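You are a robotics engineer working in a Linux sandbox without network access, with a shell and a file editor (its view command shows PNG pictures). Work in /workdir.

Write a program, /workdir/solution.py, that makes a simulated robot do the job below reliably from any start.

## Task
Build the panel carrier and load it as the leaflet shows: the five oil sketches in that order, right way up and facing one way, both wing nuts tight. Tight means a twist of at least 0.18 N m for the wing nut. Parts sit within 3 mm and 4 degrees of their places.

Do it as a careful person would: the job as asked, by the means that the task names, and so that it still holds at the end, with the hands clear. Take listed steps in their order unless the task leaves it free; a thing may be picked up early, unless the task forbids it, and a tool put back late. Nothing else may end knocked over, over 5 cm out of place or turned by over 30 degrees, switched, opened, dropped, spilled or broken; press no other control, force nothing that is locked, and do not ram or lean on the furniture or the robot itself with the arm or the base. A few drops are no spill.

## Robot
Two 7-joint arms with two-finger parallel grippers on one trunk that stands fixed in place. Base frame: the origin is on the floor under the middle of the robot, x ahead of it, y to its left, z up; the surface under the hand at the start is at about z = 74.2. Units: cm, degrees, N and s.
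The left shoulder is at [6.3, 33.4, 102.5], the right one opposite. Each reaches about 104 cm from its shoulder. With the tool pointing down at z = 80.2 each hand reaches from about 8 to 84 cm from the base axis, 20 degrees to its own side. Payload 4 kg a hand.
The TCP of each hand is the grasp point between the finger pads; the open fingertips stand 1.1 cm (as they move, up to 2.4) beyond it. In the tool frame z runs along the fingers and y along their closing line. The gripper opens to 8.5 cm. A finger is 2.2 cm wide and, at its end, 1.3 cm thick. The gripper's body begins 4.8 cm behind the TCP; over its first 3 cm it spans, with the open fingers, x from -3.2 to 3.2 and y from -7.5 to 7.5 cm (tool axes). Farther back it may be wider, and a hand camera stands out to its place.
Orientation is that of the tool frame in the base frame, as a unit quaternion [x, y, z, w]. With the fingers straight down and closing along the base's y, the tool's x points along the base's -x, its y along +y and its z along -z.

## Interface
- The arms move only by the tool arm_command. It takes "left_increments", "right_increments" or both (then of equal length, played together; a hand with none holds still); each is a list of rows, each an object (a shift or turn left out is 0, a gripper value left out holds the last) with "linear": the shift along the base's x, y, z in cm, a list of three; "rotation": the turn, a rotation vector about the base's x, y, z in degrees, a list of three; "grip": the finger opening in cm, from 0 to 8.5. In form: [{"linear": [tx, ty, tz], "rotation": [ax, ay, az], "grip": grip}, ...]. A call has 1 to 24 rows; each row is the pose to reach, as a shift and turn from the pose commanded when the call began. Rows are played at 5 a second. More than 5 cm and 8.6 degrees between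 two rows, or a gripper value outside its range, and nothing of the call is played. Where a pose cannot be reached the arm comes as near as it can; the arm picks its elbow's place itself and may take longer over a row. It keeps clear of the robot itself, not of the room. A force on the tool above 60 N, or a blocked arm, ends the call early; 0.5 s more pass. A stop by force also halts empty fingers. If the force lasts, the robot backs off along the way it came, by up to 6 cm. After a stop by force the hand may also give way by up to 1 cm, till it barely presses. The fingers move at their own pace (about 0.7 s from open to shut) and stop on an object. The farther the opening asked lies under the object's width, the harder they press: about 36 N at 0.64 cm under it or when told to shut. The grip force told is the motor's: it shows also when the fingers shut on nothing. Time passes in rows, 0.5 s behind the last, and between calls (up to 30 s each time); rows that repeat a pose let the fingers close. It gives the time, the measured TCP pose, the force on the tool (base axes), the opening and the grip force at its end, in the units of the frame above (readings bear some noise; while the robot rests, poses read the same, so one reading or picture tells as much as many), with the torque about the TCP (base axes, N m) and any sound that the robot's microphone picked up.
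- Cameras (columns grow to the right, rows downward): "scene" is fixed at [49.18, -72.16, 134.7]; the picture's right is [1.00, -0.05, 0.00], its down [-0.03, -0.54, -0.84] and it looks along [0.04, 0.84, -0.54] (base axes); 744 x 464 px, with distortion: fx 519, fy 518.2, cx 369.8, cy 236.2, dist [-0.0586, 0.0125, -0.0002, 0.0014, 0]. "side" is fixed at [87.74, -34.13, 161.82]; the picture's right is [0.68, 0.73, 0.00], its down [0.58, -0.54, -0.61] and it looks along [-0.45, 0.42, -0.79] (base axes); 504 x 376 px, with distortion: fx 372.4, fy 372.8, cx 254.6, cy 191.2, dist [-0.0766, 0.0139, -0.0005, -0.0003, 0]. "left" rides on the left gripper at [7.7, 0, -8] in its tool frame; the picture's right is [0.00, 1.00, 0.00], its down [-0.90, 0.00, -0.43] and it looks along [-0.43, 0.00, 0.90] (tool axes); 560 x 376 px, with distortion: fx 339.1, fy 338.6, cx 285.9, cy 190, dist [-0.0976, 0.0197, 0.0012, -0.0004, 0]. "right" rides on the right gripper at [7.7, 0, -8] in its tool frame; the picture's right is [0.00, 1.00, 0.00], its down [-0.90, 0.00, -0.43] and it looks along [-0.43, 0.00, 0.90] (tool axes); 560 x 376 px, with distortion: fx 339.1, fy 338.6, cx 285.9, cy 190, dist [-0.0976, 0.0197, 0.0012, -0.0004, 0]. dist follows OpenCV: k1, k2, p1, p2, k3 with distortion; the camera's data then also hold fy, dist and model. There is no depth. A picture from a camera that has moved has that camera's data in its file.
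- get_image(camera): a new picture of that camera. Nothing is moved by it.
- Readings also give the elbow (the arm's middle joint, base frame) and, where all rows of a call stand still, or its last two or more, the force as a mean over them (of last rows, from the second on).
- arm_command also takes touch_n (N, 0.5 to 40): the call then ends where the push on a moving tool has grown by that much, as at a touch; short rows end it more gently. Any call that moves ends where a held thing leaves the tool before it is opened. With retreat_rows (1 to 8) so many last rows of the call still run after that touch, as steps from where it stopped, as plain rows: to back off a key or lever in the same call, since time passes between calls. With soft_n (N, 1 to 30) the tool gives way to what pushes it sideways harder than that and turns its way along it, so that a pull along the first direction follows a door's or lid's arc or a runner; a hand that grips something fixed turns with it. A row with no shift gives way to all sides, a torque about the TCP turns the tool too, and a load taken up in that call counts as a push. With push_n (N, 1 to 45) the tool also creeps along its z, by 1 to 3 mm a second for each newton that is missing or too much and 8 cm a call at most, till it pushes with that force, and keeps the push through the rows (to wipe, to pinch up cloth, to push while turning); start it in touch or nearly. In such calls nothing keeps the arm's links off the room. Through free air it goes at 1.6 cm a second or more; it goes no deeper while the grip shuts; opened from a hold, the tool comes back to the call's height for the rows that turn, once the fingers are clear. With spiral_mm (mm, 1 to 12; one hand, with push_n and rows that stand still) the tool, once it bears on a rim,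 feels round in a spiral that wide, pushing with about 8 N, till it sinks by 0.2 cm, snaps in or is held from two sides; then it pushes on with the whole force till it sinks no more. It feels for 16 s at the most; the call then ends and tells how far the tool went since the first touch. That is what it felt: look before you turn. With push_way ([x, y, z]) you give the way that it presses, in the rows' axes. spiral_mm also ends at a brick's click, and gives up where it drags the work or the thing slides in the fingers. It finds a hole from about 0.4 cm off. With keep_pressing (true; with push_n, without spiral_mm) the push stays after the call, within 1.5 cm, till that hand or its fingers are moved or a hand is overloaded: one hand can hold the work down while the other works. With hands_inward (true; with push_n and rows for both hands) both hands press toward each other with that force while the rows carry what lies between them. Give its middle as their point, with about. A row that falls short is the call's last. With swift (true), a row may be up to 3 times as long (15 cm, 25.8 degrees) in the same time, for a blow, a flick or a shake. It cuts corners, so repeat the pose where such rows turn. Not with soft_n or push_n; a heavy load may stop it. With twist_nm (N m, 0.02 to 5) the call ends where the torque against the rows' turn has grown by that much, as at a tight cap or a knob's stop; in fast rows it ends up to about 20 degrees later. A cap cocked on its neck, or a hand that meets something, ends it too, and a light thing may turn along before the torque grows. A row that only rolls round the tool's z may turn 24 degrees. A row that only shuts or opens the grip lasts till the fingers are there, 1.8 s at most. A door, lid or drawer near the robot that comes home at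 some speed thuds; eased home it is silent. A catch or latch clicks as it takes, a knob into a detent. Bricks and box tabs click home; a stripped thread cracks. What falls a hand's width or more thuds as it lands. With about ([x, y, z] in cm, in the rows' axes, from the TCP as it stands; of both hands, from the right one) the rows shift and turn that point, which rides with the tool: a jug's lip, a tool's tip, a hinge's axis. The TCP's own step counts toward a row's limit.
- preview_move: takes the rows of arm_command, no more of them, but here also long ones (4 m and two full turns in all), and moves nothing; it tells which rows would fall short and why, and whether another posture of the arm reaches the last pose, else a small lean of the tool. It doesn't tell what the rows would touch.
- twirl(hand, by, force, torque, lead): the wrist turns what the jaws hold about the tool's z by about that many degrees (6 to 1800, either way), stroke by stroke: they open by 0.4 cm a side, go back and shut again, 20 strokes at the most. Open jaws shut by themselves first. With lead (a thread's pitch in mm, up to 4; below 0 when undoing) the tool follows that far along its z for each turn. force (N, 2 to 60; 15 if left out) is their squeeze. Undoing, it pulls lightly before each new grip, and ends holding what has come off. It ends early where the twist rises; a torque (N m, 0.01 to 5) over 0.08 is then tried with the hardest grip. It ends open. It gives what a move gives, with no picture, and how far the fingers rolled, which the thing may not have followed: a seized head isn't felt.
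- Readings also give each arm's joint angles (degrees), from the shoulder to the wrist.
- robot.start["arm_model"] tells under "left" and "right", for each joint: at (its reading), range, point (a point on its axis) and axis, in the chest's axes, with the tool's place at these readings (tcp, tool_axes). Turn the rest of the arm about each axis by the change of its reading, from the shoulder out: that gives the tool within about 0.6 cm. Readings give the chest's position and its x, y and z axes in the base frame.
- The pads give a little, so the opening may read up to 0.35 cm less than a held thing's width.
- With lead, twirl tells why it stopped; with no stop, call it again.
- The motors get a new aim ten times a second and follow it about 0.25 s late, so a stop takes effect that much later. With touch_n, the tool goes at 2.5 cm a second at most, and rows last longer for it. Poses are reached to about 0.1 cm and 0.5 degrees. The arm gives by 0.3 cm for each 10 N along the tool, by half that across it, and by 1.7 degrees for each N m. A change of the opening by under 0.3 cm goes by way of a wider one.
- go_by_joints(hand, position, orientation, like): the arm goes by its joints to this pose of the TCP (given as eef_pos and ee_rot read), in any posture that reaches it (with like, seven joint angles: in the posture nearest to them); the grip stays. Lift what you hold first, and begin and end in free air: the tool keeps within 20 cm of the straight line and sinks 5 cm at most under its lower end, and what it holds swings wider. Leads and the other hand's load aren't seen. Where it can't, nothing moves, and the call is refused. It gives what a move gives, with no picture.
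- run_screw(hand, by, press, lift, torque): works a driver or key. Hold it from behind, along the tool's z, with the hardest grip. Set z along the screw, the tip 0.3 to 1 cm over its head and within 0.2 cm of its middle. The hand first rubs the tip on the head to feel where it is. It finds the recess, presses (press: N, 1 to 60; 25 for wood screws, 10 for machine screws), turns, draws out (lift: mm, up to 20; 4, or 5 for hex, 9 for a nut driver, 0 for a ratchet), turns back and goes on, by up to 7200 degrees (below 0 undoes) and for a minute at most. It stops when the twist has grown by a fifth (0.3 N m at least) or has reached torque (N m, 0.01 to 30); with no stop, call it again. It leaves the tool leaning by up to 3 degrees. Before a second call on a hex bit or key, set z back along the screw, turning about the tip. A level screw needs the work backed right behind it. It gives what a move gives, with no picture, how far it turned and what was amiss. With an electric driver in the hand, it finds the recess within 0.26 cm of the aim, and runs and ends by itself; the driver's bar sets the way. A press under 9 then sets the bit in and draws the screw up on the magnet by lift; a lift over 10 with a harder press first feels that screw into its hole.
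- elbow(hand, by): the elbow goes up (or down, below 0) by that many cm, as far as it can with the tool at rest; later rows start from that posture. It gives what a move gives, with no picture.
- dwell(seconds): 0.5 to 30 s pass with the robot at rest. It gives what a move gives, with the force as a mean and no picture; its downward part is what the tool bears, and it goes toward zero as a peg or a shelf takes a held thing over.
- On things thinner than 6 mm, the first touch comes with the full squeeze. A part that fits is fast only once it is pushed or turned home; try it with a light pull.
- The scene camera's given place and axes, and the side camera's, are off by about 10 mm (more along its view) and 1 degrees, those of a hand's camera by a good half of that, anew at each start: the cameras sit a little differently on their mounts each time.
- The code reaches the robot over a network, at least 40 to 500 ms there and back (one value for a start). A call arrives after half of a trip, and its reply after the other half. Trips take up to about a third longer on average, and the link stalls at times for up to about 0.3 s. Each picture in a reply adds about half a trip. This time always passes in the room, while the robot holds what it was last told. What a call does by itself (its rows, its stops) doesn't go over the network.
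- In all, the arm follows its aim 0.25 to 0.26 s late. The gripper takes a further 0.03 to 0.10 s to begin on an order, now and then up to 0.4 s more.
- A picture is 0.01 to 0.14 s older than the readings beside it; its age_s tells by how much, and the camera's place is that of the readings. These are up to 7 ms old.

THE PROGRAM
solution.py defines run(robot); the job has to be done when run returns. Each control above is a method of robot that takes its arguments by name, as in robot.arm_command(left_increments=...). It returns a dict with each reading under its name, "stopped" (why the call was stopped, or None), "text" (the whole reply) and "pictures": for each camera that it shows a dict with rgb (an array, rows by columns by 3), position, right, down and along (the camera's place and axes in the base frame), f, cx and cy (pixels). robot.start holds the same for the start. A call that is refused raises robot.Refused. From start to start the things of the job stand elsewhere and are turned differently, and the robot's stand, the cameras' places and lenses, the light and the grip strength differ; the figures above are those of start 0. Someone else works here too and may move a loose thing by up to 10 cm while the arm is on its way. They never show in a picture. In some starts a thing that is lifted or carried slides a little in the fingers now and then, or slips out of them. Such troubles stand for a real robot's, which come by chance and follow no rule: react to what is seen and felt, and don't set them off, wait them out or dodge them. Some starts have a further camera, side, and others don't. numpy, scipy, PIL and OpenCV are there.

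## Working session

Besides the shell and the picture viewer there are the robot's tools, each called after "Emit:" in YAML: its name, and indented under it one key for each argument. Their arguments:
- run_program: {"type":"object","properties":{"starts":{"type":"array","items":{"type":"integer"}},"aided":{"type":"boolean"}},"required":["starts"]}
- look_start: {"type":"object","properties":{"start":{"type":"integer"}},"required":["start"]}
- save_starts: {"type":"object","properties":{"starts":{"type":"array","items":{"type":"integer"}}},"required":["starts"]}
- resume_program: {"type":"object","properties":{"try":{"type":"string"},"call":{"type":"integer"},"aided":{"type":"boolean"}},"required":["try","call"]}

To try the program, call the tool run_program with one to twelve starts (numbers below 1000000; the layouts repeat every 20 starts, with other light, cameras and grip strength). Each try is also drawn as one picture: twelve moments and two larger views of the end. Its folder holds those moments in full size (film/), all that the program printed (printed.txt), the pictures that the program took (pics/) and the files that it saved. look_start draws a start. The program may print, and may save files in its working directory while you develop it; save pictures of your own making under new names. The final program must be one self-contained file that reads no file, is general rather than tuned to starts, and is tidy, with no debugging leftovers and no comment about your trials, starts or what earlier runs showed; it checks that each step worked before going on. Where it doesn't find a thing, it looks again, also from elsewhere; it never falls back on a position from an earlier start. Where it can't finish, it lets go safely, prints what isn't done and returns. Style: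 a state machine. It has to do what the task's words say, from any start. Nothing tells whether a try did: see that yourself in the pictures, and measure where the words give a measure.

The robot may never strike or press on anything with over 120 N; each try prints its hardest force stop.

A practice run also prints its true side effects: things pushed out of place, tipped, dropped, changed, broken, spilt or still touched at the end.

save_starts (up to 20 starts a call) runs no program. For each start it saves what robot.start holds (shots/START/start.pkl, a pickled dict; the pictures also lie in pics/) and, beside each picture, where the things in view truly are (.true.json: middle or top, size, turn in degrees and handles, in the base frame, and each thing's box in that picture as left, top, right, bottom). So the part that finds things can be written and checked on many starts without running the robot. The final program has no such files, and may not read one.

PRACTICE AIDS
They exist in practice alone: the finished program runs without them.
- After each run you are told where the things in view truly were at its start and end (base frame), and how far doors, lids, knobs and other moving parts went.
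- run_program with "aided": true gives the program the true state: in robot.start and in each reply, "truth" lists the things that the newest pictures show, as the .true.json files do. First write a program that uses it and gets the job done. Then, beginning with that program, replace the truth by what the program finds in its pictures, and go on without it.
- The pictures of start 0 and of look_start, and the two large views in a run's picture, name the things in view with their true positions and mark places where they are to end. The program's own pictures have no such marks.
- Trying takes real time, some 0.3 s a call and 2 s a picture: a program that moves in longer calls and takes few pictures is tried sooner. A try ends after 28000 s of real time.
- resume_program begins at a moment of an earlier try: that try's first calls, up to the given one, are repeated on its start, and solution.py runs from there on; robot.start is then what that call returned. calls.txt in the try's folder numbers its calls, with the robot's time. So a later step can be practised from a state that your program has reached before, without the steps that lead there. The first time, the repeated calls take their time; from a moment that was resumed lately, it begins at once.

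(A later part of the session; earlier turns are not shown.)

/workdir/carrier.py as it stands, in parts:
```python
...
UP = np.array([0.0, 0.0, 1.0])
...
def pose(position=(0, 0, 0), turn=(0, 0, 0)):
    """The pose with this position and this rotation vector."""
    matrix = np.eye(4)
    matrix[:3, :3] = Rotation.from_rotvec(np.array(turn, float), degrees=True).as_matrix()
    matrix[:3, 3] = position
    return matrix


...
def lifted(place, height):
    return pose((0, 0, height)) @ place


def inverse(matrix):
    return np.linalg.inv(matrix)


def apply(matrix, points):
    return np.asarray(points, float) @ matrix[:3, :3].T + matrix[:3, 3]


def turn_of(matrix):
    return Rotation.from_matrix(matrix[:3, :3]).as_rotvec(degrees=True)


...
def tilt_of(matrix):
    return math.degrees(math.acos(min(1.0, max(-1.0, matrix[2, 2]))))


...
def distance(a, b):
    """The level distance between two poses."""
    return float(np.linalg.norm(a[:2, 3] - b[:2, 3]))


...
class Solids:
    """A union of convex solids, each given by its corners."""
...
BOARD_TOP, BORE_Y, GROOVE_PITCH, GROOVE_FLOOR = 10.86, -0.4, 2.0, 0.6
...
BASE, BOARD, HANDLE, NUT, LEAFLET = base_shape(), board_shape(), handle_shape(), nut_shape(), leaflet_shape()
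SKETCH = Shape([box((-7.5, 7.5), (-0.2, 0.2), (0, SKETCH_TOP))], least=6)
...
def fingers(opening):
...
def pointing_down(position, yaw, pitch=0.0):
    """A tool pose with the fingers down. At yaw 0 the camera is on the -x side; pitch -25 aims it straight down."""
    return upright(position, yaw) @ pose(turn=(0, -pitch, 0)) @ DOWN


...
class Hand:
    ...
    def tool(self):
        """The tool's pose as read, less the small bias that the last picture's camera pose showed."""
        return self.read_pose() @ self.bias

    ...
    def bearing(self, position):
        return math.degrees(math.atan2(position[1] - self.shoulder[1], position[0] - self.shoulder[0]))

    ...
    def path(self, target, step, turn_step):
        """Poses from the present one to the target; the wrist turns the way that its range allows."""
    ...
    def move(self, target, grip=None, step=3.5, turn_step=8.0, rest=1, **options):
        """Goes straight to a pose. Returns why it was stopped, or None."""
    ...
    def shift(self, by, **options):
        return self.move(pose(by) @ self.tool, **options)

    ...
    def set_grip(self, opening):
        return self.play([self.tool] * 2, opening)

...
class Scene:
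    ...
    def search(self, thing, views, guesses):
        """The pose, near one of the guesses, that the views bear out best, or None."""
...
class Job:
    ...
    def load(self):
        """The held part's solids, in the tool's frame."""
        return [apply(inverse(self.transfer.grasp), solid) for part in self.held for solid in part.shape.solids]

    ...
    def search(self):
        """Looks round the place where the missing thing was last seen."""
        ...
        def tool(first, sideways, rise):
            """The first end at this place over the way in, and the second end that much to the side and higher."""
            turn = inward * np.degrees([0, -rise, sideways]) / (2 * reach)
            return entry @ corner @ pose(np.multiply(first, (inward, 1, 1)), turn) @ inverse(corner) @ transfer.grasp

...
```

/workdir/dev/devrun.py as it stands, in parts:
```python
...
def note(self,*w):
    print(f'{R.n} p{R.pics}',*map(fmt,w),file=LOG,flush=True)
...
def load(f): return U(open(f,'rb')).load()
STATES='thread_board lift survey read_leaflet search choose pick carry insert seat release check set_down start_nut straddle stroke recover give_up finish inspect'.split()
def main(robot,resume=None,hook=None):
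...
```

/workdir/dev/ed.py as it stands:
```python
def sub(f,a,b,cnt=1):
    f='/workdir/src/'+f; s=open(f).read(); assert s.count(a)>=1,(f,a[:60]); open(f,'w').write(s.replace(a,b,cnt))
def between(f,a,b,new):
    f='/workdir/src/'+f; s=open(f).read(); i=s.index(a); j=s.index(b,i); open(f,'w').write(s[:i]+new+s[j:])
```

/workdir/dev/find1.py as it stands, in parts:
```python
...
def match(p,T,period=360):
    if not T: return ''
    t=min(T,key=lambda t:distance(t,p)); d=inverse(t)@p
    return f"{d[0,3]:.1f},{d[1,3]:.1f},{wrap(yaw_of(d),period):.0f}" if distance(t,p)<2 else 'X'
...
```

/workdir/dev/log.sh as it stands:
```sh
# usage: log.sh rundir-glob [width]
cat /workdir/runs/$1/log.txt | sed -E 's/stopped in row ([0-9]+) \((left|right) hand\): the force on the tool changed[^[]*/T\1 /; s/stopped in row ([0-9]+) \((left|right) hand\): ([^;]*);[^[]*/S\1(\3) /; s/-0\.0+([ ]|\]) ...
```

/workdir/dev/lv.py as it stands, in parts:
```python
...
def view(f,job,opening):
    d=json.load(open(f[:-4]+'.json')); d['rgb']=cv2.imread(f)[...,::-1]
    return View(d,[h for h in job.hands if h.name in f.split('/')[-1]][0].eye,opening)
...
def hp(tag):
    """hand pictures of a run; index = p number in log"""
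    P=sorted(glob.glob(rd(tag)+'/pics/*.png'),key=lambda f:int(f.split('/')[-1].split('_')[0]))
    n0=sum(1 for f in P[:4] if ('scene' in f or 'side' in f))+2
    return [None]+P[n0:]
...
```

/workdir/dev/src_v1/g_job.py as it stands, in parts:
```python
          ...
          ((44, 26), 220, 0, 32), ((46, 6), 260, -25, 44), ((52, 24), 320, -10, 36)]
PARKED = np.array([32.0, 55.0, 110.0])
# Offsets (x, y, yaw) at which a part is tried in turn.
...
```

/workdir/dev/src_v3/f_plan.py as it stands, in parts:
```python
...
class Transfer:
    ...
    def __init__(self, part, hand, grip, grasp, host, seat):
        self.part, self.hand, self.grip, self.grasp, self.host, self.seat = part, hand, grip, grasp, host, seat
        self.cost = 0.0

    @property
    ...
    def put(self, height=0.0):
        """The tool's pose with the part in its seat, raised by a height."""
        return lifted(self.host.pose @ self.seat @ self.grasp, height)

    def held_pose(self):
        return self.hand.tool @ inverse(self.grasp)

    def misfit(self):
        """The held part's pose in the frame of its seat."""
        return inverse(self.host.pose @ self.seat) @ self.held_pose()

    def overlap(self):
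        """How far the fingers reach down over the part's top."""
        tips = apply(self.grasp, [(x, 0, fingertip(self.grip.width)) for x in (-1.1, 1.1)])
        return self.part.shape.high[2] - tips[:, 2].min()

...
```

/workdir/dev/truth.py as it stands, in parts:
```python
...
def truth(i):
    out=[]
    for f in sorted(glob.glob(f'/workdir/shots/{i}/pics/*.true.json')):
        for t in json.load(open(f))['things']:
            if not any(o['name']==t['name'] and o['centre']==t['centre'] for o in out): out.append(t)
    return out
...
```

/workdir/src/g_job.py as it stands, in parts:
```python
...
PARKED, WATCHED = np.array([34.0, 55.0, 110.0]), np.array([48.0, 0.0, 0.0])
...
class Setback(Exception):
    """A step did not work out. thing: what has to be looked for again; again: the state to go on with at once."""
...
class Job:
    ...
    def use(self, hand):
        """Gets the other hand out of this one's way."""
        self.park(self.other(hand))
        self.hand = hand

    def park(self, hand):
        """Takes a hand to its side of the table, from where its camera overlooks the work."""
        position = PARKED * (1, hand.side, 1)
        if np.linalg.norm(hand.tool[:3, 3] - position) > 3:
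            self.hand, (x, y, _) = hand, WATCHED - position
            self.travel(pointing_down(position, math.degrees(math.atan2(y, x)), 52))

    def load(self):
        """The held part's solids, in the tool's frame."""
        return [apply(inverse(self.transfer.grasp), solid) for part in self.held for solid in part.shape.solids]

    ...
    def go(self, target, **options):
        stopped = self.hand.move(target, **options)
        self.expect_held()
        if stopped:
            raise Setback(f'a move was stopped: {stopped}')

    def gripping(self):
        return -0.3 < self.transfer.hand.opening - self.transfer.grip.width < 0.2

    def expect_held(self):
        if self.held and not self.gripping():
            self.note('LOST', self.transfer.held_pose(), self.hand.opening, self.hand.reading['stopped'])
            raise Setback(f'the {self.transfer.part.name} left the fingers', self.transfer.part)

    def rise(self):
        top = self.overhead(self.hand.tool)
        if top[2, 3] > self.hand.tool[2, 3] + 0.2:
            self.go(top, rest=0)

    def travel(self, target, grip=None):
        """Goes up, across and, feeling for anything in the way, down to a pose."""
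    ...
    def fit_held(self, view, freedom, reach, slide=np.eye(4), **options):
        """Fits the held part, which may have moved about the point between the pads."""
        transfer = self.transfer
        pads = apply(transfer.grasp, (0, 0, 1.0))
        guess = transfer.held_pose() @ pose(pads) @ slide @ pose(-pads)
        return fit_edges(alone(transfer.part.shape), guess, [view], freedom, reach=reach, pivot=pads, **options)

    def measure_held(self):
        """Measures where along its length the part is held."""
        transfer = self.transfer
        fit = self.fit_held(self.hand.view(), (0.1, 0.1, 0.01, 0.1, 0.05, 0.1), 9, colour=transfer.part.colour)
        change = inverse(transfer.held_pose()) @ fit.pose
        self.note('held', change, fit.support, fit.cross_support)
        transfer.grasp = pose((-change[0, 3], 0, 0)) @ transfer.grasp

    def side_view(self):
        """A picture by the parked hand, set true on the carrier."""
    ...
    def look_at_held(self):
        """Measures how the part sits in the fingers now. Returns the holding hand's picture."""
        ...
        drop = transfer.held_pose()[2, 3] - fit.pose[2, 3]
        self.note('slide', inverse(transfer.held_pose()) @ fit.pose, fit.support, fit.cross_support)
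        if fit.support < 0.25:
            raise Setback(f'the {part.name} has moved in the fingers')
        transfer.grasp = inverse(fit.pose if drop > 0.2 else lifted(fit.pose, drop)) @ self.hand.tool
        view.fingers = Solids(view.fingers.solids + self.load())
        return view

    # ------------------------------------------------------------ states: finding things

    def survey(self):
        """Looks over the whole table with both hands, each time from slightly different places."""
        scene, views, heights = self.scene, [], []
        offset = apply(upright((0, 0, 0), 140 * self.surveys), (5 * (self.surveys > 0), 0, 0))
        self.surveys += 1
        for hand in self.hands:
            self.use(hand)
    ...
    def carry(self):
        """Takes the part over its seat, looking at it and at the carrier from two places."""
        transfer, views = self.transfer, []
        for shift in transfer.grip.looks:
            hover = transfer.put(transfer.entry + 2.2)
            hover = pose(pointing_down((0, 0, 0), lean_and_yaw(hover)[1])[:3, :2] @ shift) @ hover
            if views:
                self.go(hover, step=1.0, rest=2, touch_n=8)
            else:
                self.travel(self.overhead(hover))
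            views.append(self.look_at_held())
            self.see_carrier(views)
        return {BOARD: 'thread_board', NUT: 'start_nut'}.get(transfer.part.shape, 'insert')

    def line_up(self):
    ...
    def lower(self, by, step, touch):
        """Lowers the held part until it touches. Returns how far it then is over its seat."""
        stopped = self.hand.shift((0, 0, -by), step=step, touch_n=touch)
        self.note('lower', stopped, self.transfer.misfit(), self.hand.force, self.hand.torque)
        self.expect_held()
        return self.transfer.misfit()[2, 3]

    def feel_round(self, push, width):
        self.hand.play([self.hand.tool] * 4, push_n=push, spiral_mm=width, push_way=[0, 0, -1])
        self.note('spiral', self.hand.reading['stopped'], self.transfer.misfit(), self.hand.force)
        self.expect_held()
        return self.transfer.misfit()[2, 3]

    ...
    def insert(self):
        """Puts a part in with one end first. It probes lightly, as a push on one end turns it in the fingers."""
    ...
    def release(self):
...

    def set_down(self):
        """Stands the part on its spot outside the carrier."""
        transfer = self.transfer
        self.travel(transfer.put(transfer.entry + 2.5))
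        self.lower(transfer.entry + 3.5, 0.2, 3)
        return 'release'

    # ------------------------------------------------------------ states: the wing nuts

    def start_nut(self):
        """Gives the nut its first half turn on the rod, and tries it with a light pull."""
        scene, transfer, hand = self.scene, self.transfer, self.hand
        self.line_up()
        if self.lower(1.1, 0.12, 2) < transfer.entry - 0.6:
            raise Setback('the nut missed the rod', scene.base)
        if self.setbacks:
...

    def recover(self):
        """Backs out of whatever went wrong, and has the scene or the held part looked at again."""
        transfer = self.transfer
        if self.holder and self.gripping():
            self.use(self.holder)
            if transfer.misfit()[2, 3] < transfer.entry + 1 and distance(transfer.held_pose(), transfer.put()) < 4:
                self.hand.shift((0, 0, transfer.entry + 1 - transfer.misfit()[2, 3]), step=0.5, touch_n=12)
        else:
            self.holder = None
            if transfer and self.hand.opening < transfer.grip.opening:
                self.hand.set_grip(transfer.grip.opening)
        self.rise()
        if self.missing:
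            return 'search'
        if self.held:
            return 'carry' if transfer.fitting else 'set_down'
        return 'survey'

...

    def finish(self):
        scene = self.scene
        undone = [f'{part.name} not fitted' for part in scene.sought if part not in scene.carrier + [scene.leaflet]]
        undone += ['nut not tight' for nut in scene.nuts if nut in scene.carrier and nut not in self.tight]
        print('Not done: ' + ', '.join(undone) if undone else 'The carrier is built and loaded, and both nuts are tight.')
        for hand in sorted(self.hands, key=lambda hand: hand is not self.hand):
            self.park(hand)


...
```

```bash
cd /workdir/dev; cat > slide5.py <<'EOF'
from lv import *
import re
N={'board':'end board','handle':'handle','nut':'wing nut'}
for d in sorted(glob.glob('/workdir/runs/02[2-8]_*')):
    tag=d.split('/')[-1]
    if not os.path.exists(d+'/truth.jsonl'): continue
    P=hp(tag); T={p:t for n,p,t in map(json.loads,open(d+'/truth.jsonl'))}
    L=open(d+'/log.txt').readlines()
    for i,l in enumerate(L):
        m=re.match(r'(\d+) p(\d+) == (lift|carry)',l)
        if not m or (m[3]=='carry' and not any('== pick' in x for x in [y for y in L[:i] if '==' in y][-1:])): continue
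        call,p=int(m[1]),int(m[2])
        try: job=load(f'{d}/s{call:04d}_{m[3]}.pkl')[0]
        except Exception as e: continue
        t=job.transfer; h=t.hand; out=[]
        end=next((int(x.split()[1][1:]) for x in L[i:] if re.search('== (release|straddle|choose|finish|survey|end)|LOST',x)),p)
        for k in range(p+1,end+1):
            if k>=len(P) or k not in T or h.name not in P[k].split('/')[-1]: continue
            v=view(P[k],job,t.grip.width)
            e=v.tool@inverse(t.grasp); c=apply(e,(t.part.shape.high/2 if t.part.shape is not HANDLE else np.full(3,2.53))*UP)
            oo=[(np.array(x['centre'])-c,x) for x in T[k] if N.get(t.part.name,t.part.name) in x['name']]
            if not oo: continue
            dd,x=min(oo,key=lambda a:np.linalg.norm(a[0])); dd=dd@e[:3,:3]
            out.append((round(dd[0],1)+0,round(dd[2],1)+0,x['tilt'],round(tilt_of(e))))
        if any(abs(o[0])>.16 or abs(o[1])>.21 or abs(o[2]-o[3])>1 for o in out):
            u=[o for j,o in enumerate(out) if j==0 or abs(o[1]-out[j-1][1])>.15 or abs(o[2]-out[j-1][2])>1]
            print(tag,call,t.part.name,' '.join(f'(x{a} z{b} t{c}/{e})' for a,b,c,e in u[:6]))
EOF
python slide5.py
```

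```text
022_start10 259 handle (x-0.2 z0.0 t0/0) (x-0.2 z0.0 t6/6) (x-0.2 z0.1 t0/0)
022_start10 283 nut (x-0.1 z0.1 t0/0)
022_start10 404 nut (x-0.2 z0.1 t0/0)
022_start11 137 green (x0.0 z0.0 t0/0)
022_start11 162 yellow (x-0.1 z0.1 t0/1)
022_start11 239 nut (x0.0 z0.1 t1/0)
022_start11 367 nut (x0.0 z0.1 t0/0)
022_start12 353 nut (x0.0 z0.1 t0/0)
022_start13 110 blue (x0.0 z0.0 t0/0) (x0.1 z0.2 t3/0) (x0.1 z0.2 t0/3) (x0.2 z0.3 t6/0) (x0.3 z0.3 t0/6)
022_start13 310 handle (x-0.2 z0.0 t0/0)
022_start14 248 nut (x0.2 z0.1 t1/0)
022_start2 115 blue (x0.0 z0.1 t0/0) (x0.0 z-0.3 t2/0) (x0.2 z-0.2 t0/3) (x0.2 z-0.6 t2/2) (x0.3 z-0.9 t5/0) (x0.3 z-1.0 t0/5)
022_start2 297 red (x0.1 z0.0 t0/0) (x0.3 z-1.0 t5/0) (x0.3 z-1.0 t0/5)
022_start2 434 nut (x-0.2 z0.1 t0/0)
022_start5 37 board (x0.0 z-2.3 t1/0) (x0.2 z-2.3 t0/2)
022_start5 138 blue (x0.0 z0.0 t0/0) (x-0.2 z-0.4 t2/0) (x-0.2 z-0.4 t0/3)
022_start5 220 red (x0.0 z0.1 t1/1) (x-0.2 z-0.4 t2/0) (x-0.2 z-0.4 t0/2)
022_start5 276 handle (x-0.1 z0.0 t1/0) (x3.8 z-27.6 t0/14) (x5.7 z-27.2 t0/15)
022_start5 299 handle (x-0.1 z0.1 t1/0) (x3.4 z-27.0 t0/14) (x6.0 z-27.2 t0/15) (x4.1 z-27.0 t0/15)
022_start5 322 handle (x-0.1 z0.0 t0/1) (x3.6 z-27.2 t0/15) (x5.8 z-27.3 t0/15) (x3.5 z-27.1 t0/14)
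022_start5 345 handle (x-0.1 z0.1 t1/0) (x3.8 z-27.5 t0/14) (x6.0 z-27.3 t0/15)
022_start5 369 handle (x-0.1 z0.1 t0/0) (x3.0 z-27.1 t0/15)
022_start5 392 handle (x-0.1 z0.1 t0/0) (x3.8 z-27.3 t0/14)
022_start5 416 handle (x-0.1 z0.0 t2/0) (x3.9 z-27.0 t0/14) (x6.0 z-27.4 t0/15)
022_start6 37 board (x-0.1 z0.0 t0/0) (x0.0 z-0.2 t0/0) (x0.0 z-0.7 t0/0)
022_start6 99 board (x0.2 z0.1 t0/0)
022_start6 151 blue (x0.1 z0.0 t0/0) (x0.2 z-0.3 t2/0) (x0.4 z-0.8 t4/0)
022_start7 89 purple (x0.3 z0.3 t0/0)
022_start7 114 blue (x0.2 z0.3 t0/0) (x0.3 z-0.2 t2/0) (x0.3 z-0.4 t2/2) (x0.4 z-0.4 t4/0) (x0.3 z-0.5 t0/4)
022_start7 193 green (x0.3 z0.1 t0/0)
022_start7 241 yellow (x0.2 z0.1 t0/0) (x0.3 z-0.5 t3/1) (x0.2 z-0.5 t0/3)
022_start7 271 red (x0.2 z0.1 t0/0)
022_start7 448 nut (x-0.2 z0.1 t0/0)
022_start8 135 purple (x0.0 z0.0 t0/0) (x0.3 z-0.5 t2/0) (x0.3 z-0.5 t0/3)
022_start8 174 blue (x0.0 z-0.1 t0/0) (x0.2 z-0.3 t1/0) (x0.5 z-1.3 t4/1) (x0.4 z-1.2 t6/0) (x0.5 z-1.3 t0/5)
022_start8 214 green (x0.0 z0.0 t0/0) (x0.4 z-1.0 t4/0) (x0.3 z-1.0 t0/5)
022_start8 355 nut (x0.0 z0.0 t0/0) (x-0.2 z-0.3 t1/0) (x-0.1 z-0.6 t1/0) (x0.0 z-0.7 t3/0) (x-0.1 z-0.6 t1/2)
024_start20 89 purple (x0.0 z-1.2 t2/0) (x-0.1 z-1.2 t5/3) (x-0.2 z-1.7 t5/3) (x-0.1 z-1.7 t1/0)
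024_start7 40 board (x-0.1 z-0.6 t0/0)
024_start7 88 purple (x0.1 z0.2 t0/0)
024_start7 150 green (x0.0 z0.1 t0/0) (x-0.1 z0.0 t4/0) (x-0.1 z0.1 t2/5) (x-0.2 z0.1 t0/6)
024_start7 224 red (x0.1 z-0.3 t0/0)
024_start7 409 nut (x0.1 z0.0 t1/1)
027_start13 153 purple (x0.0 z0.0 t0/0) (x0.1 z0.0 t2/5) (x0.2 z0.0 t0/3)
027_start20 116 purple (x-0.3 z0.0 t0/0) (x-0.4 z0.1 t2/0) (x-0.4 z0.0 t13/11) (x-0.3 z0.1 t0/2)
027_start20 185 blue (x0.1 z0.1 t20/20) (x0.0 z0.1 t23/23) (x-0.1 z0.1 t20/20) (x-0.2 z0.0 t23/23) (x-0.1 z0.1 t20/20) (x0.1 z0.1 t23/23)
027_start21 161 blue (x0.0 z-0.6 t1/0)
027_start21 186 green (x0.0 z0.0 t0/0) (x0.0 z0.0 t2/1)
027_start21 242 red (x-0.1 z-0.7 t1/0)
027_start5 39 board (x0.0 z-2.2 t0/0)
027_start5 226 yellow (x0.0 z-1.0 t0/0) (x0.0 z-1.6 t1/0)
028_start2 99 purple (x-0.1 z-1.4 t0/0)
028_start2 157 green (x0.0 z-0.2 t0/0) (x0.0 z-0.1 t2/0) (x0.4 z0.1 t8/2) (x0.7 z0.4 t16/10) (x0.6 z0.4 t14/10)
028_start20 121 blue (x0.1 z0.0 t20/20) (x0.0 z0.0 t0/0) (x0.0 z0.0 t2/2) (x0.1 z0.6 t1/1) (x0.0 z0.6 t20/20) (x0.0 z0.6 t1/1)
028_start22 106 purple (x0.0 z0.0 t0/0) (x0.1 z0.1 t4/0) (x0.5 z0.4 t16/1)
028_start23 95 purple (x0.0 z0.0 t0/0) (x0.0 z0.1 t11/11) (x0.1 z0.0 t16/15) (x0.1 z0.0 t20/19) (x0.0 z0.0 t23/22) (x0.1 z0.0 t7/6)
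028_start23 228 blue (x0.0 z0.0 t0/0) (x0.0 z0.1 t20/19) (x0.0 z0.0 t2/2) (x0.0 z0.0 t16/15) (x0.5 z0.2 t12/1) (x0.4 z0.3 t8/5)
028_start24 103 purple (x-0.2 z0.1 t0/0)
028_start24 180 blue (x-0.1 z0.1 t0/0)
028_start24 234 green (x-0.2 z0.0 t0/0)
028_start24 314 red (x-0.1 z0.0 t0/0)
028_start24 350 handle (x0.0 z0.0 t1/0)
028_start25 92 purple (x-0.1 z0.1 t0/0)
028_start25 125 blue (x-0.1 z0.0 t0/0) (x-0.1 z0.1 t2/1) (x-0.2 z0.1 t4/0) (x-0.2 z0.1 t2/2) (x-0.4 z0.2 t5/4) (x-0.4 z0.2 t3/5)
028_start26 96 purple (x0.0 z0.0 t0/0) (x0.2 z0.1 t2/1) (x0.3 z0.0 t0/3)
028_start26 245 green (x0.1 z0.0 t0/0) (x0.1 z0.0 t10/9) (x0.2 z0.1 t12/9) (x0.2 z0.7 t18/2) (x0.3 z0.6 t15/1) (x0.3 z0.6 t9/7)
028_start27 40 board (x-0.1 z0.0 t0/0) (x-0.2 z-0.3 t0/0)
028_start27 65 board (x0.2 z-0.6 t0/0)
028_start27 96 purple (x0.0 z-0.4 t0/0) (x0.0 z-0.4 t2/2)
028_start5 69 board (x0.1 z-0.7 t0/0)
028_start5 95 purple (x-0.1 z0.0 t0/0) (x-0.2 z0.0 t3/1) (x-0.2 z0.1 t0/4) (x-0.3 z0.1 t3/4) (x-0.3 z0.1 t1/6) (x-0.3 z0.1 t12/19)
028_start6 42 board (x4.7 z-23.1 t0/15) (x5.2 z-23.0 t0/15)
028_start6 96 board (x0.2 z0.1 t0/0)
028_start6 125 purple (x0.0 z-0.6 t1/0)
028_start6 152 blue (x0.0 z-0.5 t0/1)
028_start6 183 green (x0.1 z0.1 t0/0) (x0.1 z0.1 t2/0) (x0.1 z-0.6 t0/0) (x0.2 z-0.6 t0/2) (x0.4 z-1.0 t0/7) (x0.5 z-0.9 t1/6)
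028_start7 40 board (x0.0 z-1.9 t0/0)
028_start7 65 board (x0.0 z-0.5 t0/0)
028_start7 91 purple (x0.1 z0.3 t0/0)
028_start7 122 blue (x0.1 z-0.3 t0/0)
028_start7 256 yellow (x0.0 z-1.4 t0/0)
028_start7 283 red (x0.1 z0.0 t0/0) (x0.0 z0.0 t3/0) (x-0.1 z0.0 t0/2)
028_start8 43 board (x0.0 z-0.6 t0/0)
028_start8 72 board (x-5.2 z-22.9 t0/15) (x-6.2 z-22.6 t0/15) (x-5.3 z-23.0 t0/15)
```

```bash
cd /workdir; diff dev/src_v3/g_job.py src/g_job.py | head -150; for s in 2 5 13 20 21 22; do echo "== 027 $s"; cat runs/027_start$s/printed.txt | head -8; done
```

```text
9c9
< PARKED, SHOWN = np.array([32.0, 55.0, 110.0]), np.array([44.0, 0.0, 108.0])
---
> PARKED, WATCHED = np.array([34.0, 55.0, 110.0]), np.array([48.0, 0.0, 0.0])
60a61,63
>     def other(self, hand):
>         return self.hands[hand is self.hands[0]]
> 
63,65c66
<         for other in self.hands:
<             if other is not hand:
<                 self.park(other)
---
>         self.park(self.other(hand))
68a70
>         """Takes a hand to its side of the table, from where its camera overlooks the work."""
71,72c73,74
<             self.hand = hand
<             self.travel(pointing_down(position, hand.bearing(position) + np.clip(hand.wrist, 90, 270)))
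---
>             self.hand, (x, y, _) = hand, WATCHED - position
>             self.travel(pointing_down(position, math.degrees(math.atan2(y, x)), 52))
108a111,112
>         if not self.held:
>             self.hand.unwind()
142c146
<     def fit_held(self, view, freedom, reaches, slide=np.eye(4), others=(), colour=None):
---
>     def fit_held(self, view, freedom, reach, slide=np.eye(4), **options):
147c151
<         return fit_edges(alone(transfer.part.shape), guess, [view], freedom, others, reaches, pads, colour)
---
>         return fit_edges(alone(transfer.part.shape), guess, [view], freedom, reach=reach, pivot=pads, **options)
151,152c155,156
<         transfer, view = self.transfer, self.hand.view()
<         fit = self.fit_held(view, (0.2, 0.1, 0.01, 0.1, 0.05, 0.1), (9, 6, 4, 3, 2, 2), colour=transfer.part.colour)
---
>         transfer = self.transfer
>         fit = self.fit_held(self.hand.view(), (0.1, 0.1, 0.01, 0.1, 0.05, 0.1), 9, colour=transfer.part.colour)
157,163c161,193
<     def see_held(self):
<         """Takes a picture, and follows in it how the part has settled or slid down in the fingers."""
<         transfer, view = self.transfer, self.hand.view()
<         part = transfer.part
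<         freedom = (0.01, 0.05, 0.3, 1.0 if part.shape is HANDLE else 0.03, 0.05, 0.1)
<         fits = [self.fit_held(view, freedom, (6, 4, 2, 2), pose(-drop * UP), colour=part.colour)
<                 for drop in np.arange(0, max(0.1, transfer.overlap() - 0.3), 0.35)]
---
>     def side_view(self):
>         """A picture by the parked hand, set true on the carrier."""
>         scene, hand = self.scene, self.hand
>         view = self.other(hand).view()
>         view.fingers = Solids(view.fingers.solids + [apply(inverse(view.tool) @ hand.tool, solid)
>                                                      for solid in fingers(hand.opening)])
>         held = Thing('held', self.transfer.part.shape, self.transfer.held_pose())
>         fit = fit_edges(scene.carrier_parts(), scene.base.pose, [view], (0.1, 0.1, 0.1, 0.01, 0.01, 0.01),
>                         [held] + scene.others(*scene.carrier, *self.held), 4)
>         view.told = scene.base.pose @ inverse(fit.pose) @ view.told
>         return view
> 
>     def follow_slide(self):
>         """Sees from the side how far the part has slid down or turned in the fingers. Returns whether it showed."""
>         transfer, view = self.transfer, self.side_view()
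>         drops, others = np.arange(0, max(0.1, transfer.overlap()), 1.0), self.scene.others(transfer.part)
>         for pitches in ((0,), (0, -7, 7, -14, 14)):
>             fits = [self.fit_held(view, (0.03, 0.03, 0.5, 0.03, 2.0, 0.03), 7, pose(-drop * UP, (0, pitch, 0)), others=others)
>                     for pitch in pitches for drop in drops]
>             fit = max(fits, key=lambda fit: fit.support + 0.05 * (fit is fits[0]))
>             self.note('side', inverse(transfer.held_pose()) @ fit.pose, fit.support, [round(f.support, 2) for f in fits[:9]])
>             if fit.support > LEAST_SUPPORT:
>                 transfer.grasp = inverse(fit.pose) @ self.hand.tool
>                 return True
>         return False
> 
>     def look_at_held(self):
>         """Measures how the part sits in the fingers now. Returns the holding hand's picture."""
>         transfer, part, view = self.transfer, self.transfer.part, self.hand.view()
>         level_known = part.shape is not NUT and self.follow_slide()
>         freedom = (0.01, 0.07, 0.01 if level_known else 0.3, 1.0 if part.shape is HANDLE else 0.03, 0.05, 0.1)
>         fits = [self.fit_held(view, freedom, 6, pose(-drop * UP), colour=part.colour)
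>                 for drop in np.arange(0, 0.1 if level_known else max(0.1, transfer.overlap() - 0.3), 0.35)]
166c196
<         self.note('slide', inverse(transfer.held_pose()) @ fit.pose, fit.support, fit.cross_support, [round(f.support, 2) for f in fits])
---
>         self.note('slide', inverse(transfer.held_pose()) @ fit.pose, fit.support, fit.cross_support)
282,284c312,321
<         """Draws the part straight up from its place."""
<         self.go(lifted(self.hand.tool, LIFT), step=0.5, rest=0, touch_n=12)
<         return 'carry' if self.transfer.fitting else 'set_down'
---
>         """Draws the part straight up from its place, unless something else comes up with it."""
>         transfer, hand, start = self.transfer, self.hand, self.hand.tool
>         caught = hand.shift(LIFT * UP, step=0.5, rest=0, touch_n=4 if transfer.part.shape is BOARD else 2.5)
>         self.note('lifted', caught, hand.force, hand.reading[hand.name + '_grasp_force'])
>         self.expect_held()
>         if caught:
>             hand.move(start, step=0.5, touch_n=8)
>             hand.set_grip(transfer.grip.opening)
>             raise Setback(f'the {transfer.part.name} is caught', transfer.part)
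>         return 'carry' if transfer.fitting else 'set_down'
287c324
<         """Takes the part over its seat, looking at the carrier from two sides."""
---
>         """Takes the part over its seat, looking at it and at the carrier from two places."""
290c327
<             hover = transfer.put(transfer.entry + 1.8)
---
>             hover = transfer.put(transfer.entry + 2.2)
296c333
<             views.append(self.see_held())
---
>             views.append(self.look_at_held())
300,319d336
<     def inspect(self):
<         """Shows the held part's broad side to the other hand's camera, to measure how it lies in the fingers."""
<         transfer, holder = self.transfer, self.hand
<         self.travel(self.overhead(pointing_down(SHOWN, 180)))
<         self.hand = watcher = next(hand for hand in self.hands if hand is not holder)
<         middle = apply(transfer.held_pose(), transfer.part.shape.high / 2 * UP)
<         self.travel(watcher.viewpoint(middle, -90 * watcher.side, 45, 30), 8.5)
<         view = self.view()
<         self.use(holder)
<         others = [Thing('hand', Solids(hand_solids(holder.opening)), holder.tool)]
<         size = transfer.part.shape.high[2]
<         slides = [pose((0, 0, -drop), (0, pitch, 0)) for drop in np.arange(0, size / 4, 0.5) for pitch in (0, -6, 6)]
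<         fit = max((self.fit_held(view, (0.5, 0.01, 0.5, 0.02, 5, 0.02), (8, 6, 4, 3, 2, 2), slide, others)
<                    for slide in slides), key=lambda fit: fit.support)
<         self.note('side view', inverse(transfer.held_pose()) @ fit.pose, fit.support, fit.cross_support)
<         if fit.support > LEAST_SUPPORT:
<             transfer.grasp = inverse(fit.pose) @ holder.tool
<         self.measure_held()
<         return 'carry'
< 
410c427
<                 self.see_held()
---
>                 self.look_at_held()
556c573
<             return 'inspect' if transfer.fitting else 'set_down'
---
>             return 'carry' if transfer.fitting else 'set_down'
== 027 2
lift: the board left the fingers
survey: not found: board, board
survey: not found: board, board
survey: not found: board
survey: not found: board, board
survey: not found: board, board
survey: not found: board, board
survey: not found: board, board
== 027 5
pick: the purple is not where it was
pick: the purple is not where it was
pick: the blue is not where it was
pick: the blue is not where it was
The carrier is built and loaded, and both nuts are tight.
== 027 13
pick: the purple is not where it was
pick: the purple faces the other way
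pick: the purple is not where it was
pick: the purple is not where it was
pick: the purple is not where it was
pick: the purple faces the other way
insert: the purple went in with one end only
pick: the blue is not where it was
== 027 20
pick: the purple is not where it was
pick: the purple is not where it was
seat: the purple did not go home
pick: the blue is not where it was
carry: the carrier is not where it was
search: the carrier was not found nearby
search: the carrier was not found nearby
search: the carrier was not found nearby
== 027 21
survey: not found: red
pick: the purple is not where it was
The carrier is built and loaded, and both nuts are tight.
== 027 22
carry: the board left the fingers
survey: not found: board
survey: not found: board
pick: the board is not where it was
survey: not found: board
survey: not found: board
survey: not found: board
survey: not found: board
```

```bash
cd /workdir; grep -h -E "probe|== insert|SETBACK" runs/027_start{5,13,21}/log.txt | cut -c1-110 | awk '/== insert/{printf "\n"; next} /probe/{printf "%s ", substr($4,1,1); next} {printf "[%s] ", $0}' | cut -c1-200; echo; sh dev/log.sh 028_start20 230 | grep -E "FELL" | head -3;  sh dev/log.sh 028_start2 330 | grep -E "FELL" | head -3
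```

```text
[88 p29 SETBACK pick the purple is not where it was] [100 p34 SETBACK pick the purple is not where it was] 
F F [139 p46 SETBACK pick the blue is not where it was] [156 p52 SETBACK pick the blue is not where it was] 
F F 
T F 
F F 
F F 
T T F T [85 p28 SETBACK pick the purple is not where it was] [97 p33 SETBACK pick the purple faces the other way] [103 p35 SETBACK pick the purple is not where it was] [118 p41 SETBACK pick the purple
F T T T T T T [173 p56 SETBACK insert the purple went in with one end only] 
F F [198 p63 SETBACK pick the blue is not where it was] [212 p69 SETBACK pick the blue is not where it was] [226 p75 SETBACK pick the blue is not where it was] [240 p81 SETBACK pick the blue is not wh
F F 
F F [330 p111 SETBACK pick the yellow is not where it was] 
F F [367 p123 SETBACK pick the red is not where it was] 
F F 
T T T T F F [30 p14 SETBACK survey not found: red] [116 p42 SETBACK pick the purple is not where it was] 
T F F 
F F 
F T T T T 
F F 
F F 
F F 

168 p61 FELL SHORT [47.76 21.01 97.76 | -3.4 -174.5 -1.7] [47.72 20.88 95.41 | -3.4 -174.9 -1.1] 74.70 305.16 [49.7, 70.8, -32.1, 2.3, 26.9, 109.7, 125.2]  6 (row 6: joint 4 at its end (1 is at the shoulder); short by 0.5 cm and 0
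173 p63 FELL SHORT [50.04 21.26 98.87 | -3.7 -173.6 -0.3] [51.05 22.59 100.64 | 2.8 178.9 14.4] 77.25 306.31 [48.1, 66.9, -31.9, 1.7, 25.9, 104.3, 127.2]  6 (row 6: joint 4 at its end (1 is at the shoulder); short by 0.8 cm and 4.
178 p65 FELL SHORT [50.03 21.12 99.00 | -3.6 -172.1 -0.4] [51.43 22.82 101.10 | 3.0 178.8 16.3] 77.64 306.42 [47.6, 66.6, -29.6, 1.7, 22.6, 103.6, 127.4]  5 (row 5: joint 4 at its end (1 is at the shoulder); short by 0.4 cm and 2.
214 p79 FELL SHORT [34.00 -55.00 110.00 | -82.0 105.5 40.0] [33.30 -44.32 100.61 | -110.3 106.3 25.7] 57.01 112.97 [-175.2, -41.8, -89.1, 105.4, -42.9, 110.2, 8.5] row 4: joint 1 at its end (1 is at the shoulder); short by 1.0 cm and 2.0 degrees)
```

```bash
cd /workdir; for d in runs/028_*; do echo "== $d: $(cat $d/printed.txt | cut -c1-70 | sort | uniq -c | sort -rn | awk '{$1=$1};1' | tr '\n' ';')"; done; sh dev/log.sh 027_start20 170 | sed -n '/== insert/,$p' | head -70 | tail -50
```

```text
== runs/028_start2: 8 carry: the green has moved in the fingers;1 seat: the green has moved in the fingers;1 finish: a move was stopped: fell short;1 Not done: handle not fitted, red not fitted, yellow not fitted, green;
== runs/028_start20: 7 carry: a move was stopped: fell short;2 seat: the blue did not go home;1 Not done: handle not fitted, red not fitted, yellow not fitted, green;
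== runs/028_start22: 8 carry: the purple has moved in the fingers;1 seat: the purple has moved in the fingers;1 Not done: handle not fitted, red not fitted, yellow not fitted, green;
== runs/028_start23: 7 carry: the blue has moved in the fingers;4 seat: the purple did not go home;2 seat: the blue did not go home;1 Not done: handle not fitted, red not fitted, yellow not fitted, green;
== runs/028_start24: 4 insert: the handle went in with one end only;2 insert: the purple went in with one end only;1 insert: the yellow went in with one end only;1 insert: the blue went in with one end only;1 The carrier is built and loaded, and both nuts are tight.;
== runs/028_start25: 5 carry: the blue has moved in the fingers;4 seat: the blue did not go home;1 Not done: handle not fitted, red not fitted, yellow not fitted, green;
== runs/028_start26: 5 seat: the green did not go home;4 insert: the purple went in with one end only;2 seat: the green has moved in the fingers;2 carry: the green has moved in the fingers;1 Not done: handle not fitted, red not fitted, yellow not fitted, green;
== runs/028_start27: 6 carry: the purple has moved in the fingers;3 seat: the purple has moved in the fingers;1 Not done: handle not fitted, red not fitted, yellow not fitted, green;
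== runs/028_start5: 5 carry: the purple has moved in the fingers;4 seat: the purple did not go home;1 Not done: handle not fitted, red not fitted, yellow not fitted, green;
== runs/028_start6: 8 seat: the green did not go home;1 lift: the board is caught;1 carry: the green has moved in the fingers;1 Not done: handle not fitted, red not fitted, yellow not fitted, green;
== runs/028_start7: 8 pick: the nut is not where it was;2 insert: the green went in with one end only;1 insert: the red went in with one end only;1 insert: the blue went in with one end only;1 carry: the nut left the fingers;1 Not done: nut not fitted;
== runs/028_start8: 2 carry: the board left the fingers;1 survey: not found: board;1 lift: the board is caught;1 dev stop;
145 p50 == insert t=330 real=496
147 p50 probe False [-0.22  0.02 -0.69 -0.13  0.05  0.94]
149 p50 probe False [ 0.11 -0.01 -1.2   0.11 -0.03 -1.18]
149 p50 == seat t=340 real=512
150 p50 lower T4 [0.13 0 8.43 | -0.2 -0.1 0.1] [-0.3  0.3  0.5] [ 0.01 -0.07 -0.01]
151 p51 slide [0 0 -0.05 | 0 0 0] 0.72 0 [0.72, 0.71, 0.71, 0.71]
154 p51 lower None [-0.11 -0.08 -0.51 | -0.1 0.2 0] [-0.5 -1.1 -0.5] [ 0.01  0.02 -0.01]
154 p51 == release t=350 real=528
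156 p51 == check t=353 real=533
157 p52 check purple [-0.03 -0.07 -0.05 | 0 0.0 -0.1] 0.96 0.74
157 p52 carrier [0.00 -0.02 -0.03 | 0 0 0] 0.74 0.72
157 p52 == choose t=353 real=535
157 p52 transfer blue right [56.76 -18.13 74.78 | 0.4 -0.3 -61.9] [0.00 2.00 1.70 | 0 0.0 0] [-0.07 0 9.07 | 0 175.0 0] 4.57
157 p52 == pick t=353 real=536
162 p53 loose blue [-0.05 -0.20 0 | -0.1 0 -1.8] 0.69 0.65
162 p53 facing 0.71
165 p54 loose blue [-0.08 -0.22 0 | -1.3 0 1.4] 0.60 0.12
165 p54 loose blue [0.01 -0.28 0 | -1.7 0 -0.8] 0.36 0.32
165 p54 SETBACK pick the blue is not where it was
165 p54 == recover t=371 real=555
167 p54 == search t=374 real=557
175 p58 search blue [56.36 -18.25 74.78 | 0.3 -0.2 -61.8] unseen
175 p58 == choose t=387 real=579
175 p58 transfer blue right [56.36 -18.25 74.78 | 0.3 -0.2 -61.8] [0.00 2.00 1.70 | 0 0.0 0] [-0.07 0 9.07 | 0 175.0 0] 4.57
175 p58 == pick t=387 real=580
178 p59 loose blue [0.41 -0.36 0.02 | -4.1 0 0.1] 0.62 0.39
178 p59 facing 0.68
181 p60 loose blue [-0.16 -0.06 -0.01 | 0.5 0 -0.5] 0.50 0.17
181 p60 loose blue [0.10 -0.03 0 | -0.2 0 0.1] 0.44 0.35
184 p60 gripped 0.40 39.40 [0.02 -0.01 -0.08 | -0.6 -0.1 0.1]
185 p61 held [-0.33 0 0 | 0.1 0 -0.1] 0.86 0.41
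185 p61 == lift t=410 real=609
186 p61 == carry t=414 real=617
189 p62 slide [0.02 0 -0.54 | 0 0.0 -0.1] 0.85 0.50 [0.87, 0.87, 0.87, 0.87, 0.86, 0.85, 0.85, 0.84, 0.84]
189 p62 carrier [0.21 -0.02 -0.03 | 0 0 1.5] 0.04 0.02
189 p62 SETBACK carry the carrier is not where it was
189 p62 == recover t=419 real=629
190 p62 == search t=421 real=634
198 p66 SETBACK search the carrier was not found nearby
198 p66 == recover t=434 real=676
198 p66 == search t=434 real=676
206 p70 SETBACK search the carrier was not found nearby
206 p70 == recover t=456 real=724
206 p70 == search t=456 real=724
214 p74 SETBACK search the carrier was not found nearby
214 p74 == recover t=479 real=773
214 p74 == search t=479 real=773
222 p78 SETBACK search the carrier was not found nearby
222 p78 == recover t=502 real=820
222 p78 == search t=502 real=820
```

```bash
cd /workdir; cat dev/ed.py; cat dev/mock.py | head -80; cp -r src dev/src_v4
```

```text
def sub(f,a,b,cnt=1):
    f='/workdir/src/'+f; s=open(f).read(); assert s.count(a)>=1,(f,a[:60]); open(f,'w').write(s.replace(a,b,cnt))
def between(f,a,b,new):
    f='/workdir/src/'+f; s=open(f).read(); i=s.index(a); j=s.index(b,i); open(f,'w').write(s[:i]+new+s[j:])
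"""Kinematic stand-in that only exercises the code paths."""
import sys, pickle, random, collections
sys.path[:0]=['/workdir','/workdir/dev']
import carrier as C, numpy as np
from carrier import *
from plan1 import mk
class Mock:
    class Refused(Exception): pass
    def __init__(s,i):
        s.start=pickle.load(open(f'/workdir/shots/{i}/start.pkl','rb')); s.r=dict(s.start); s.n=0
    def tool(s,n):
        m=pose(s.r[n+'_eef_pos']); m[:3,:3]=Rotation.from_quat(s.r[n+'_ee_rot']).as_matrix(); return m
    def arm_command(s,**k):
        job=s.job; s.n+=1; s.r=dict(s.r); s.r['stopped']=None
        for h in job.hands:
            n=h.name; rows=k.get(n+'_increments')
            if not rows: continue
            assert 1<=len(rows)<=24
            T0=s.tool(n); prev=T0; J=list(s.r[n+'_joint angles']); s.r[n+'_wrist_torque']=[0,0,0]
            for row in rows:
                T=pose(turn=row['rotation'])@T0; T[:3,3]=T0[:3,3]+row['linear']
                d=inverse(prev)@T; w=turn_of(d)
                assert np.linalg.norm(d[:3,3])<=5 and (np.linalg.norm(w)<=8.6 or (np.linalg.norm(w[:2])<0.1 and abs(w[2])<=24)),(STATE,d[:3,3],w)
                J[6]+=wrap(h.twist(T)-h.twist(prev))*h.roll_sign; prev=T
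                if h.stretch(T)>73.6: print('  far',STATE,h.stretch(T))
                if 'grip' in row:
                    assert 0<=row['grip']<=8.5
                    s.r[n+'_width']=row['grip'] or job.transfer.grip.width
            t=job.transfer
            if 'touch_n' in k and job.holder is h and STATE in('seat','set_down','start_nut'):
                z=(inverse(t.host.pose@t.seat)@T@inverse(t.grasp))[2,3]; floor=t.entry-0.1 if STATE=='start_nut' else 0
                if z<floor or k['touch_n']==2.5: T=lifted(T,floor-z); s.r['stopped']='touch'
            if STATE=='stroke' and job.strokes>4: s.r[n+'_wrist_torque']=[0,0,0.3]
            if job.holder is h and random.random()<P/4: s.r[n+'_width']=0.0
            s.r[n+'_eef_pos']=T[:3,3].tolist(); s.r[n+'_ee_rot']=Rotation.from_matrix(T[:3,:3]).as_quat().tolist(); s.r[n+'_joint angles']=J
        return s.r
    def get_image(s,camera):
        p=dict(s.start['pictures'][camera]); c=s.tool(camera)@CAMERA_MOUNT
        p.update(position=c[:3,3],right=c[:3,0],down=c[:3,1],along=c[:3,2]); return {'pictures':{camera:p}}
def fake_fit(parts,guess,*a,**k):
    return Fit(guess,*((0.1,0.0) if random.random()<P else (0.9,0.9)))
C.fit_edges=fake_fit; C.calibrate=lambda *a:(74.2,0.01)
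C.Scene.search_carrier=lambda *a:True
C.Scene.search_loose=lambda s,things,*a:[t for t in things if random.random()<P]
C.Job.note=lambda *a:None
seen=collections.Counter()
for name in [n for n,f in vars(C.Job).items() if n in 'survey read_leaflet search choose pick lift carry inspect thread_board insert seat release check set_down start_nut straddle stroke recover give_up finish'.split()]:
    def w(f,name=name):
        def g(self):
            global STATE; STATE=name; seen[name]+=1; return f(self)
        return g
    setattr(C.Job,name,w(getattr(C.Job,name)))
if __name__=='__main__':
  P=float(sys.argv[1])
  for i in map(int,sys.argv[2:]):
    random.seed(i); r=Mock(i); r.job=job=C.Job(r); job.scene=mk(i)[0]; job.run(); print(i,r.n,dict(seen)); seen.clear()
```

```bash
cd /workdir/dev; cat > /tmp/e1.py <<'EOF'
import sys; sys.path.insert(0,'/workdir/dev')
from ed import *
G='g_job.py'
sub(G,"PARKED, WATCHED = np.array([34.0, 55.0, 110.0]), np.array([48.0, 0.0, 0.0])","PARKED = np.array([32.0, 55.0, 110.0])")
between(G,'        """Takes a hand to its side of the table, from','    def load(self)','''        position = PARKED * (1, hand.side, 1)
        if np.linalg.norm(hand.tool[:3, 3] - position) > 3:
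            self.hand = hand
            self.travel(pointing_down(position, hand.bearing(position) + np.clip(hand.wrist, 90, 270)))

''')
between(G,"    def side_view(self):","    # ------------------------------------------------------------ states: finding things",'''    def look_at_held(self):
        """Takes a picture, and follows in it how the part has settled or slid down in the fingers.

        A sketch shows edge on, so its slide is left to be felt.
        """
        transfer, part, view = self.transfer, self.transfer.part, self.hand.view()
        freedom = (0.01, 0.05, 0.3, 1.0 if part.shape is HANDLE else 0.03, 0.05, 0.1)
        fits = [self.fit_held(view, freedom, 6, pose(-drop * UP), colour=part.colour)
                for drop in np.arange(0, max(0.1, transfer.overlap() - 0.3), 0.35)]
        fit = max(fits, key=lambda fit: fit.support + fit.cross_support / 2 + 0.05 * (fit is fits[0]))
        drop = transfer.held_pose()[2, 3] - fit.pose[2, 3]
        self.note('slide', inverse(transfer.held_pose()) @ fit.pose, fit.support, fit.cross_support)
        if fit.support < 0.25:
            raise Setback(f'the {part.name} has moved in the fingers', again='put_back')
        transfer.grasp = inverse(fit.pose if drop > 0.2 and not part.colour else lifted(fit.pose, drop)) @ self.hand.tool
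        view.fingers = Solids(view.fingers.solids + [apply(inverse(view.tool) @ fit.pose, s) for s in part.shape.solids])
        return view

''')
sub(G,"touch_n=4 if transfer.part.shape is BOARD else 2.5)","touch_n=7 if transfer.part.shape is BOARD else 3)")
sub(G,"hover = transfer.put(transfer.entry + 2.2)","hover = transfer.put(transfer.entry + max(2.0, transfer.overlap() + 0.4 if transfer.part.colour else 0))")
sub(G,"""        return {BOARD: 'thread_board', NUT: 'start_nut'}.get(transfer.part.shape, 'insert')
""","""        return {BOARD: 'thread_board', SKETCH: 'square', HANDLE: 'insert', NUT: 'start_nut'}[transfer.part.shape]

    def square(self):
        \"\"\"Rests a sketch across the boards' tops, beside its grooves. That levels it, and tells how far it has slid.\"\"\"
        transfer, hand = self.transfer, self.hand
        rest = transfer.host.pose @ transfer.seat @ pose((0, -GROOVE_PITCH / 2, transfer.entry))
        self.go(lifted(rest @ transfer.grasp, transfer.overlap() + 0.3), touch_n=5)
        touched = hand.move(lifted(rest @ transfer.grasp, -0.7), step=0.25, touch_n=5)
        error = inverse(rest) @ transfer.held_pose()
        self.note('square', touched, error, hand.force, hand.torque)
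        self.expect_held()
        if not touched:
            raise Setback(f'the {transfer.part.name} hangs askew in the fingers', again='put_back')
        transfer.grasp = pose(error[2, 3] * UP, turn_of(error) * (0, 1, 0)) @ transfer.grasp
        self.go(lifted(hand.tool, 1.0))
        self.measure_held()
        return 'insert'
""")
between(G,"    def set_down(self):","    # ------------------------------------------------------------ states: the wing nuts",'''    def set_down(self):
        """Stands the part on its spot outside the carrier."""
        transfer = self.transfer
        self.travel(transfer.put(transfer.entry + transfer.overlap() + 2))
        self.lower(transfer.misfit()[2, 3] + 1.5, 0.25, 4)
        if transfer.part.colour:
            self.feel_round(6, 3)
        return 'release'

''')
between(G,"    def recover(self):","    def finish(self):",'''    def back_out(self):
        """Lifts the hand clear: with its part if it still holds one, else with the fingers open."""
        transfer = self.transfer
        if self.holder and self.gripping():
            self.use(self.holder)
            if transfer.misfit()[2, 3] < transfer.entry + 1 and distance(transfer.held_pose(), transfer.put()) < 4:
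                self.hand.shift((0, 0, transfer.entry + 1 - transfer.misfit()[2, 3]), step=0.5, touch_n=12)
        else:
            self.holder = None
            if transfer and self.hand.opening < transfer.grip.opening:
                self.hand.set_grip(transfer.grip.opening)
        self.rise()

    def recover(self):
        """Backs out of whatever went wrong, and has the scene or the held part looked at again."""
        self.back_out()
        if self.missing:
            return 'search'
        if not self.held:
            return 'survey'
        self.transfer.failures += 1
        return 'carry' if self.transfer.fitting and self.transfer.failures < 3 else 'put_back'

    def put_back(self):
        """Returns the held part to where it was taken, so that it can be gripped afresh."""
        self.back_out()
        self.transfer.host, self.transfer.seat = self.scene.table, self.transfer.part.pose
        return 'set_down' if self.held else 'survey'

    def give_up(self):
        if self.put_back() == 'set_down':
            self.set_down()
            self.release()
        return 'finish'

''')
sub('f_plan.py',"        self.cost = 0.0\n","        self.cost, self.failures = 0.0, 0\n")
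EOF
python /tmp/e1.py; sed -i "s/^STATES='thread_board/STATES='square put_back thread_board/" devrun.py; sed -i "s/'survey read_leaflet search/'square put_back survey read_leaflet search/; s/STATE in('seat','set_down','start_nut')/STATE in('seat','set_down','start_nut','square')/; s/floor=t.entry-0.1 if STATE=='start_nut' else 0/floor=t.entry-0.1 if STATE in('start_nut','square') else 0/" mock.py; sh usedev.sh 2>/dev/null || (cd ..; sh dev/usedev.sh); timeout 300 python -u mock.py 0.06 5 11 | cut -c1-400
```

```text
carry: the board left the fingers
thread_board: the board left the fingers
insert: the purple left the fingers
pick: the blue is not where it was
pick: the blue is not where it was
pick: the blue is not where it was
pick: the blue is not where it was
carry: the green left the fingers
square: the green left the fingers
carry: the carrier is not where it was
insert: the red left the fingers
carry: the carrier is not where it was
The carrier is built and loaded, and both nuts are tight.
5 451 {'survey': 1, 'choose': 21, 'pick': 20, 'lift': 16, 'carry': 18, 'recover': 12, 'search': 12, 'thread_board': 3, 'seat': 8, 'release': 8, 'check': 8, 'square': 8, 'insert': 8, 'start_nut': 2, 'straddle': 4, 'stroke': 12, 'finish': 1}
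pick: the board is not where it was
carry: the carrier is not where it was
carry: the carrier is not where it was
The carrier is built and loaded, and both nuts are tight.
11 336 {'survey': 1, 'choose': 13, 'pick': 12, 'lift': 11, 'carry': 12, 'thread_board': 2, 'seat': 8, 'release': 9, 'check': 8, 'recover': 3, 'search': 3, 'square': 5, 'insert': 6, 'start_nut': 2, 'straddle': 4, 'stroke': 12, 'set_down': 1, 'finish': 1}
```

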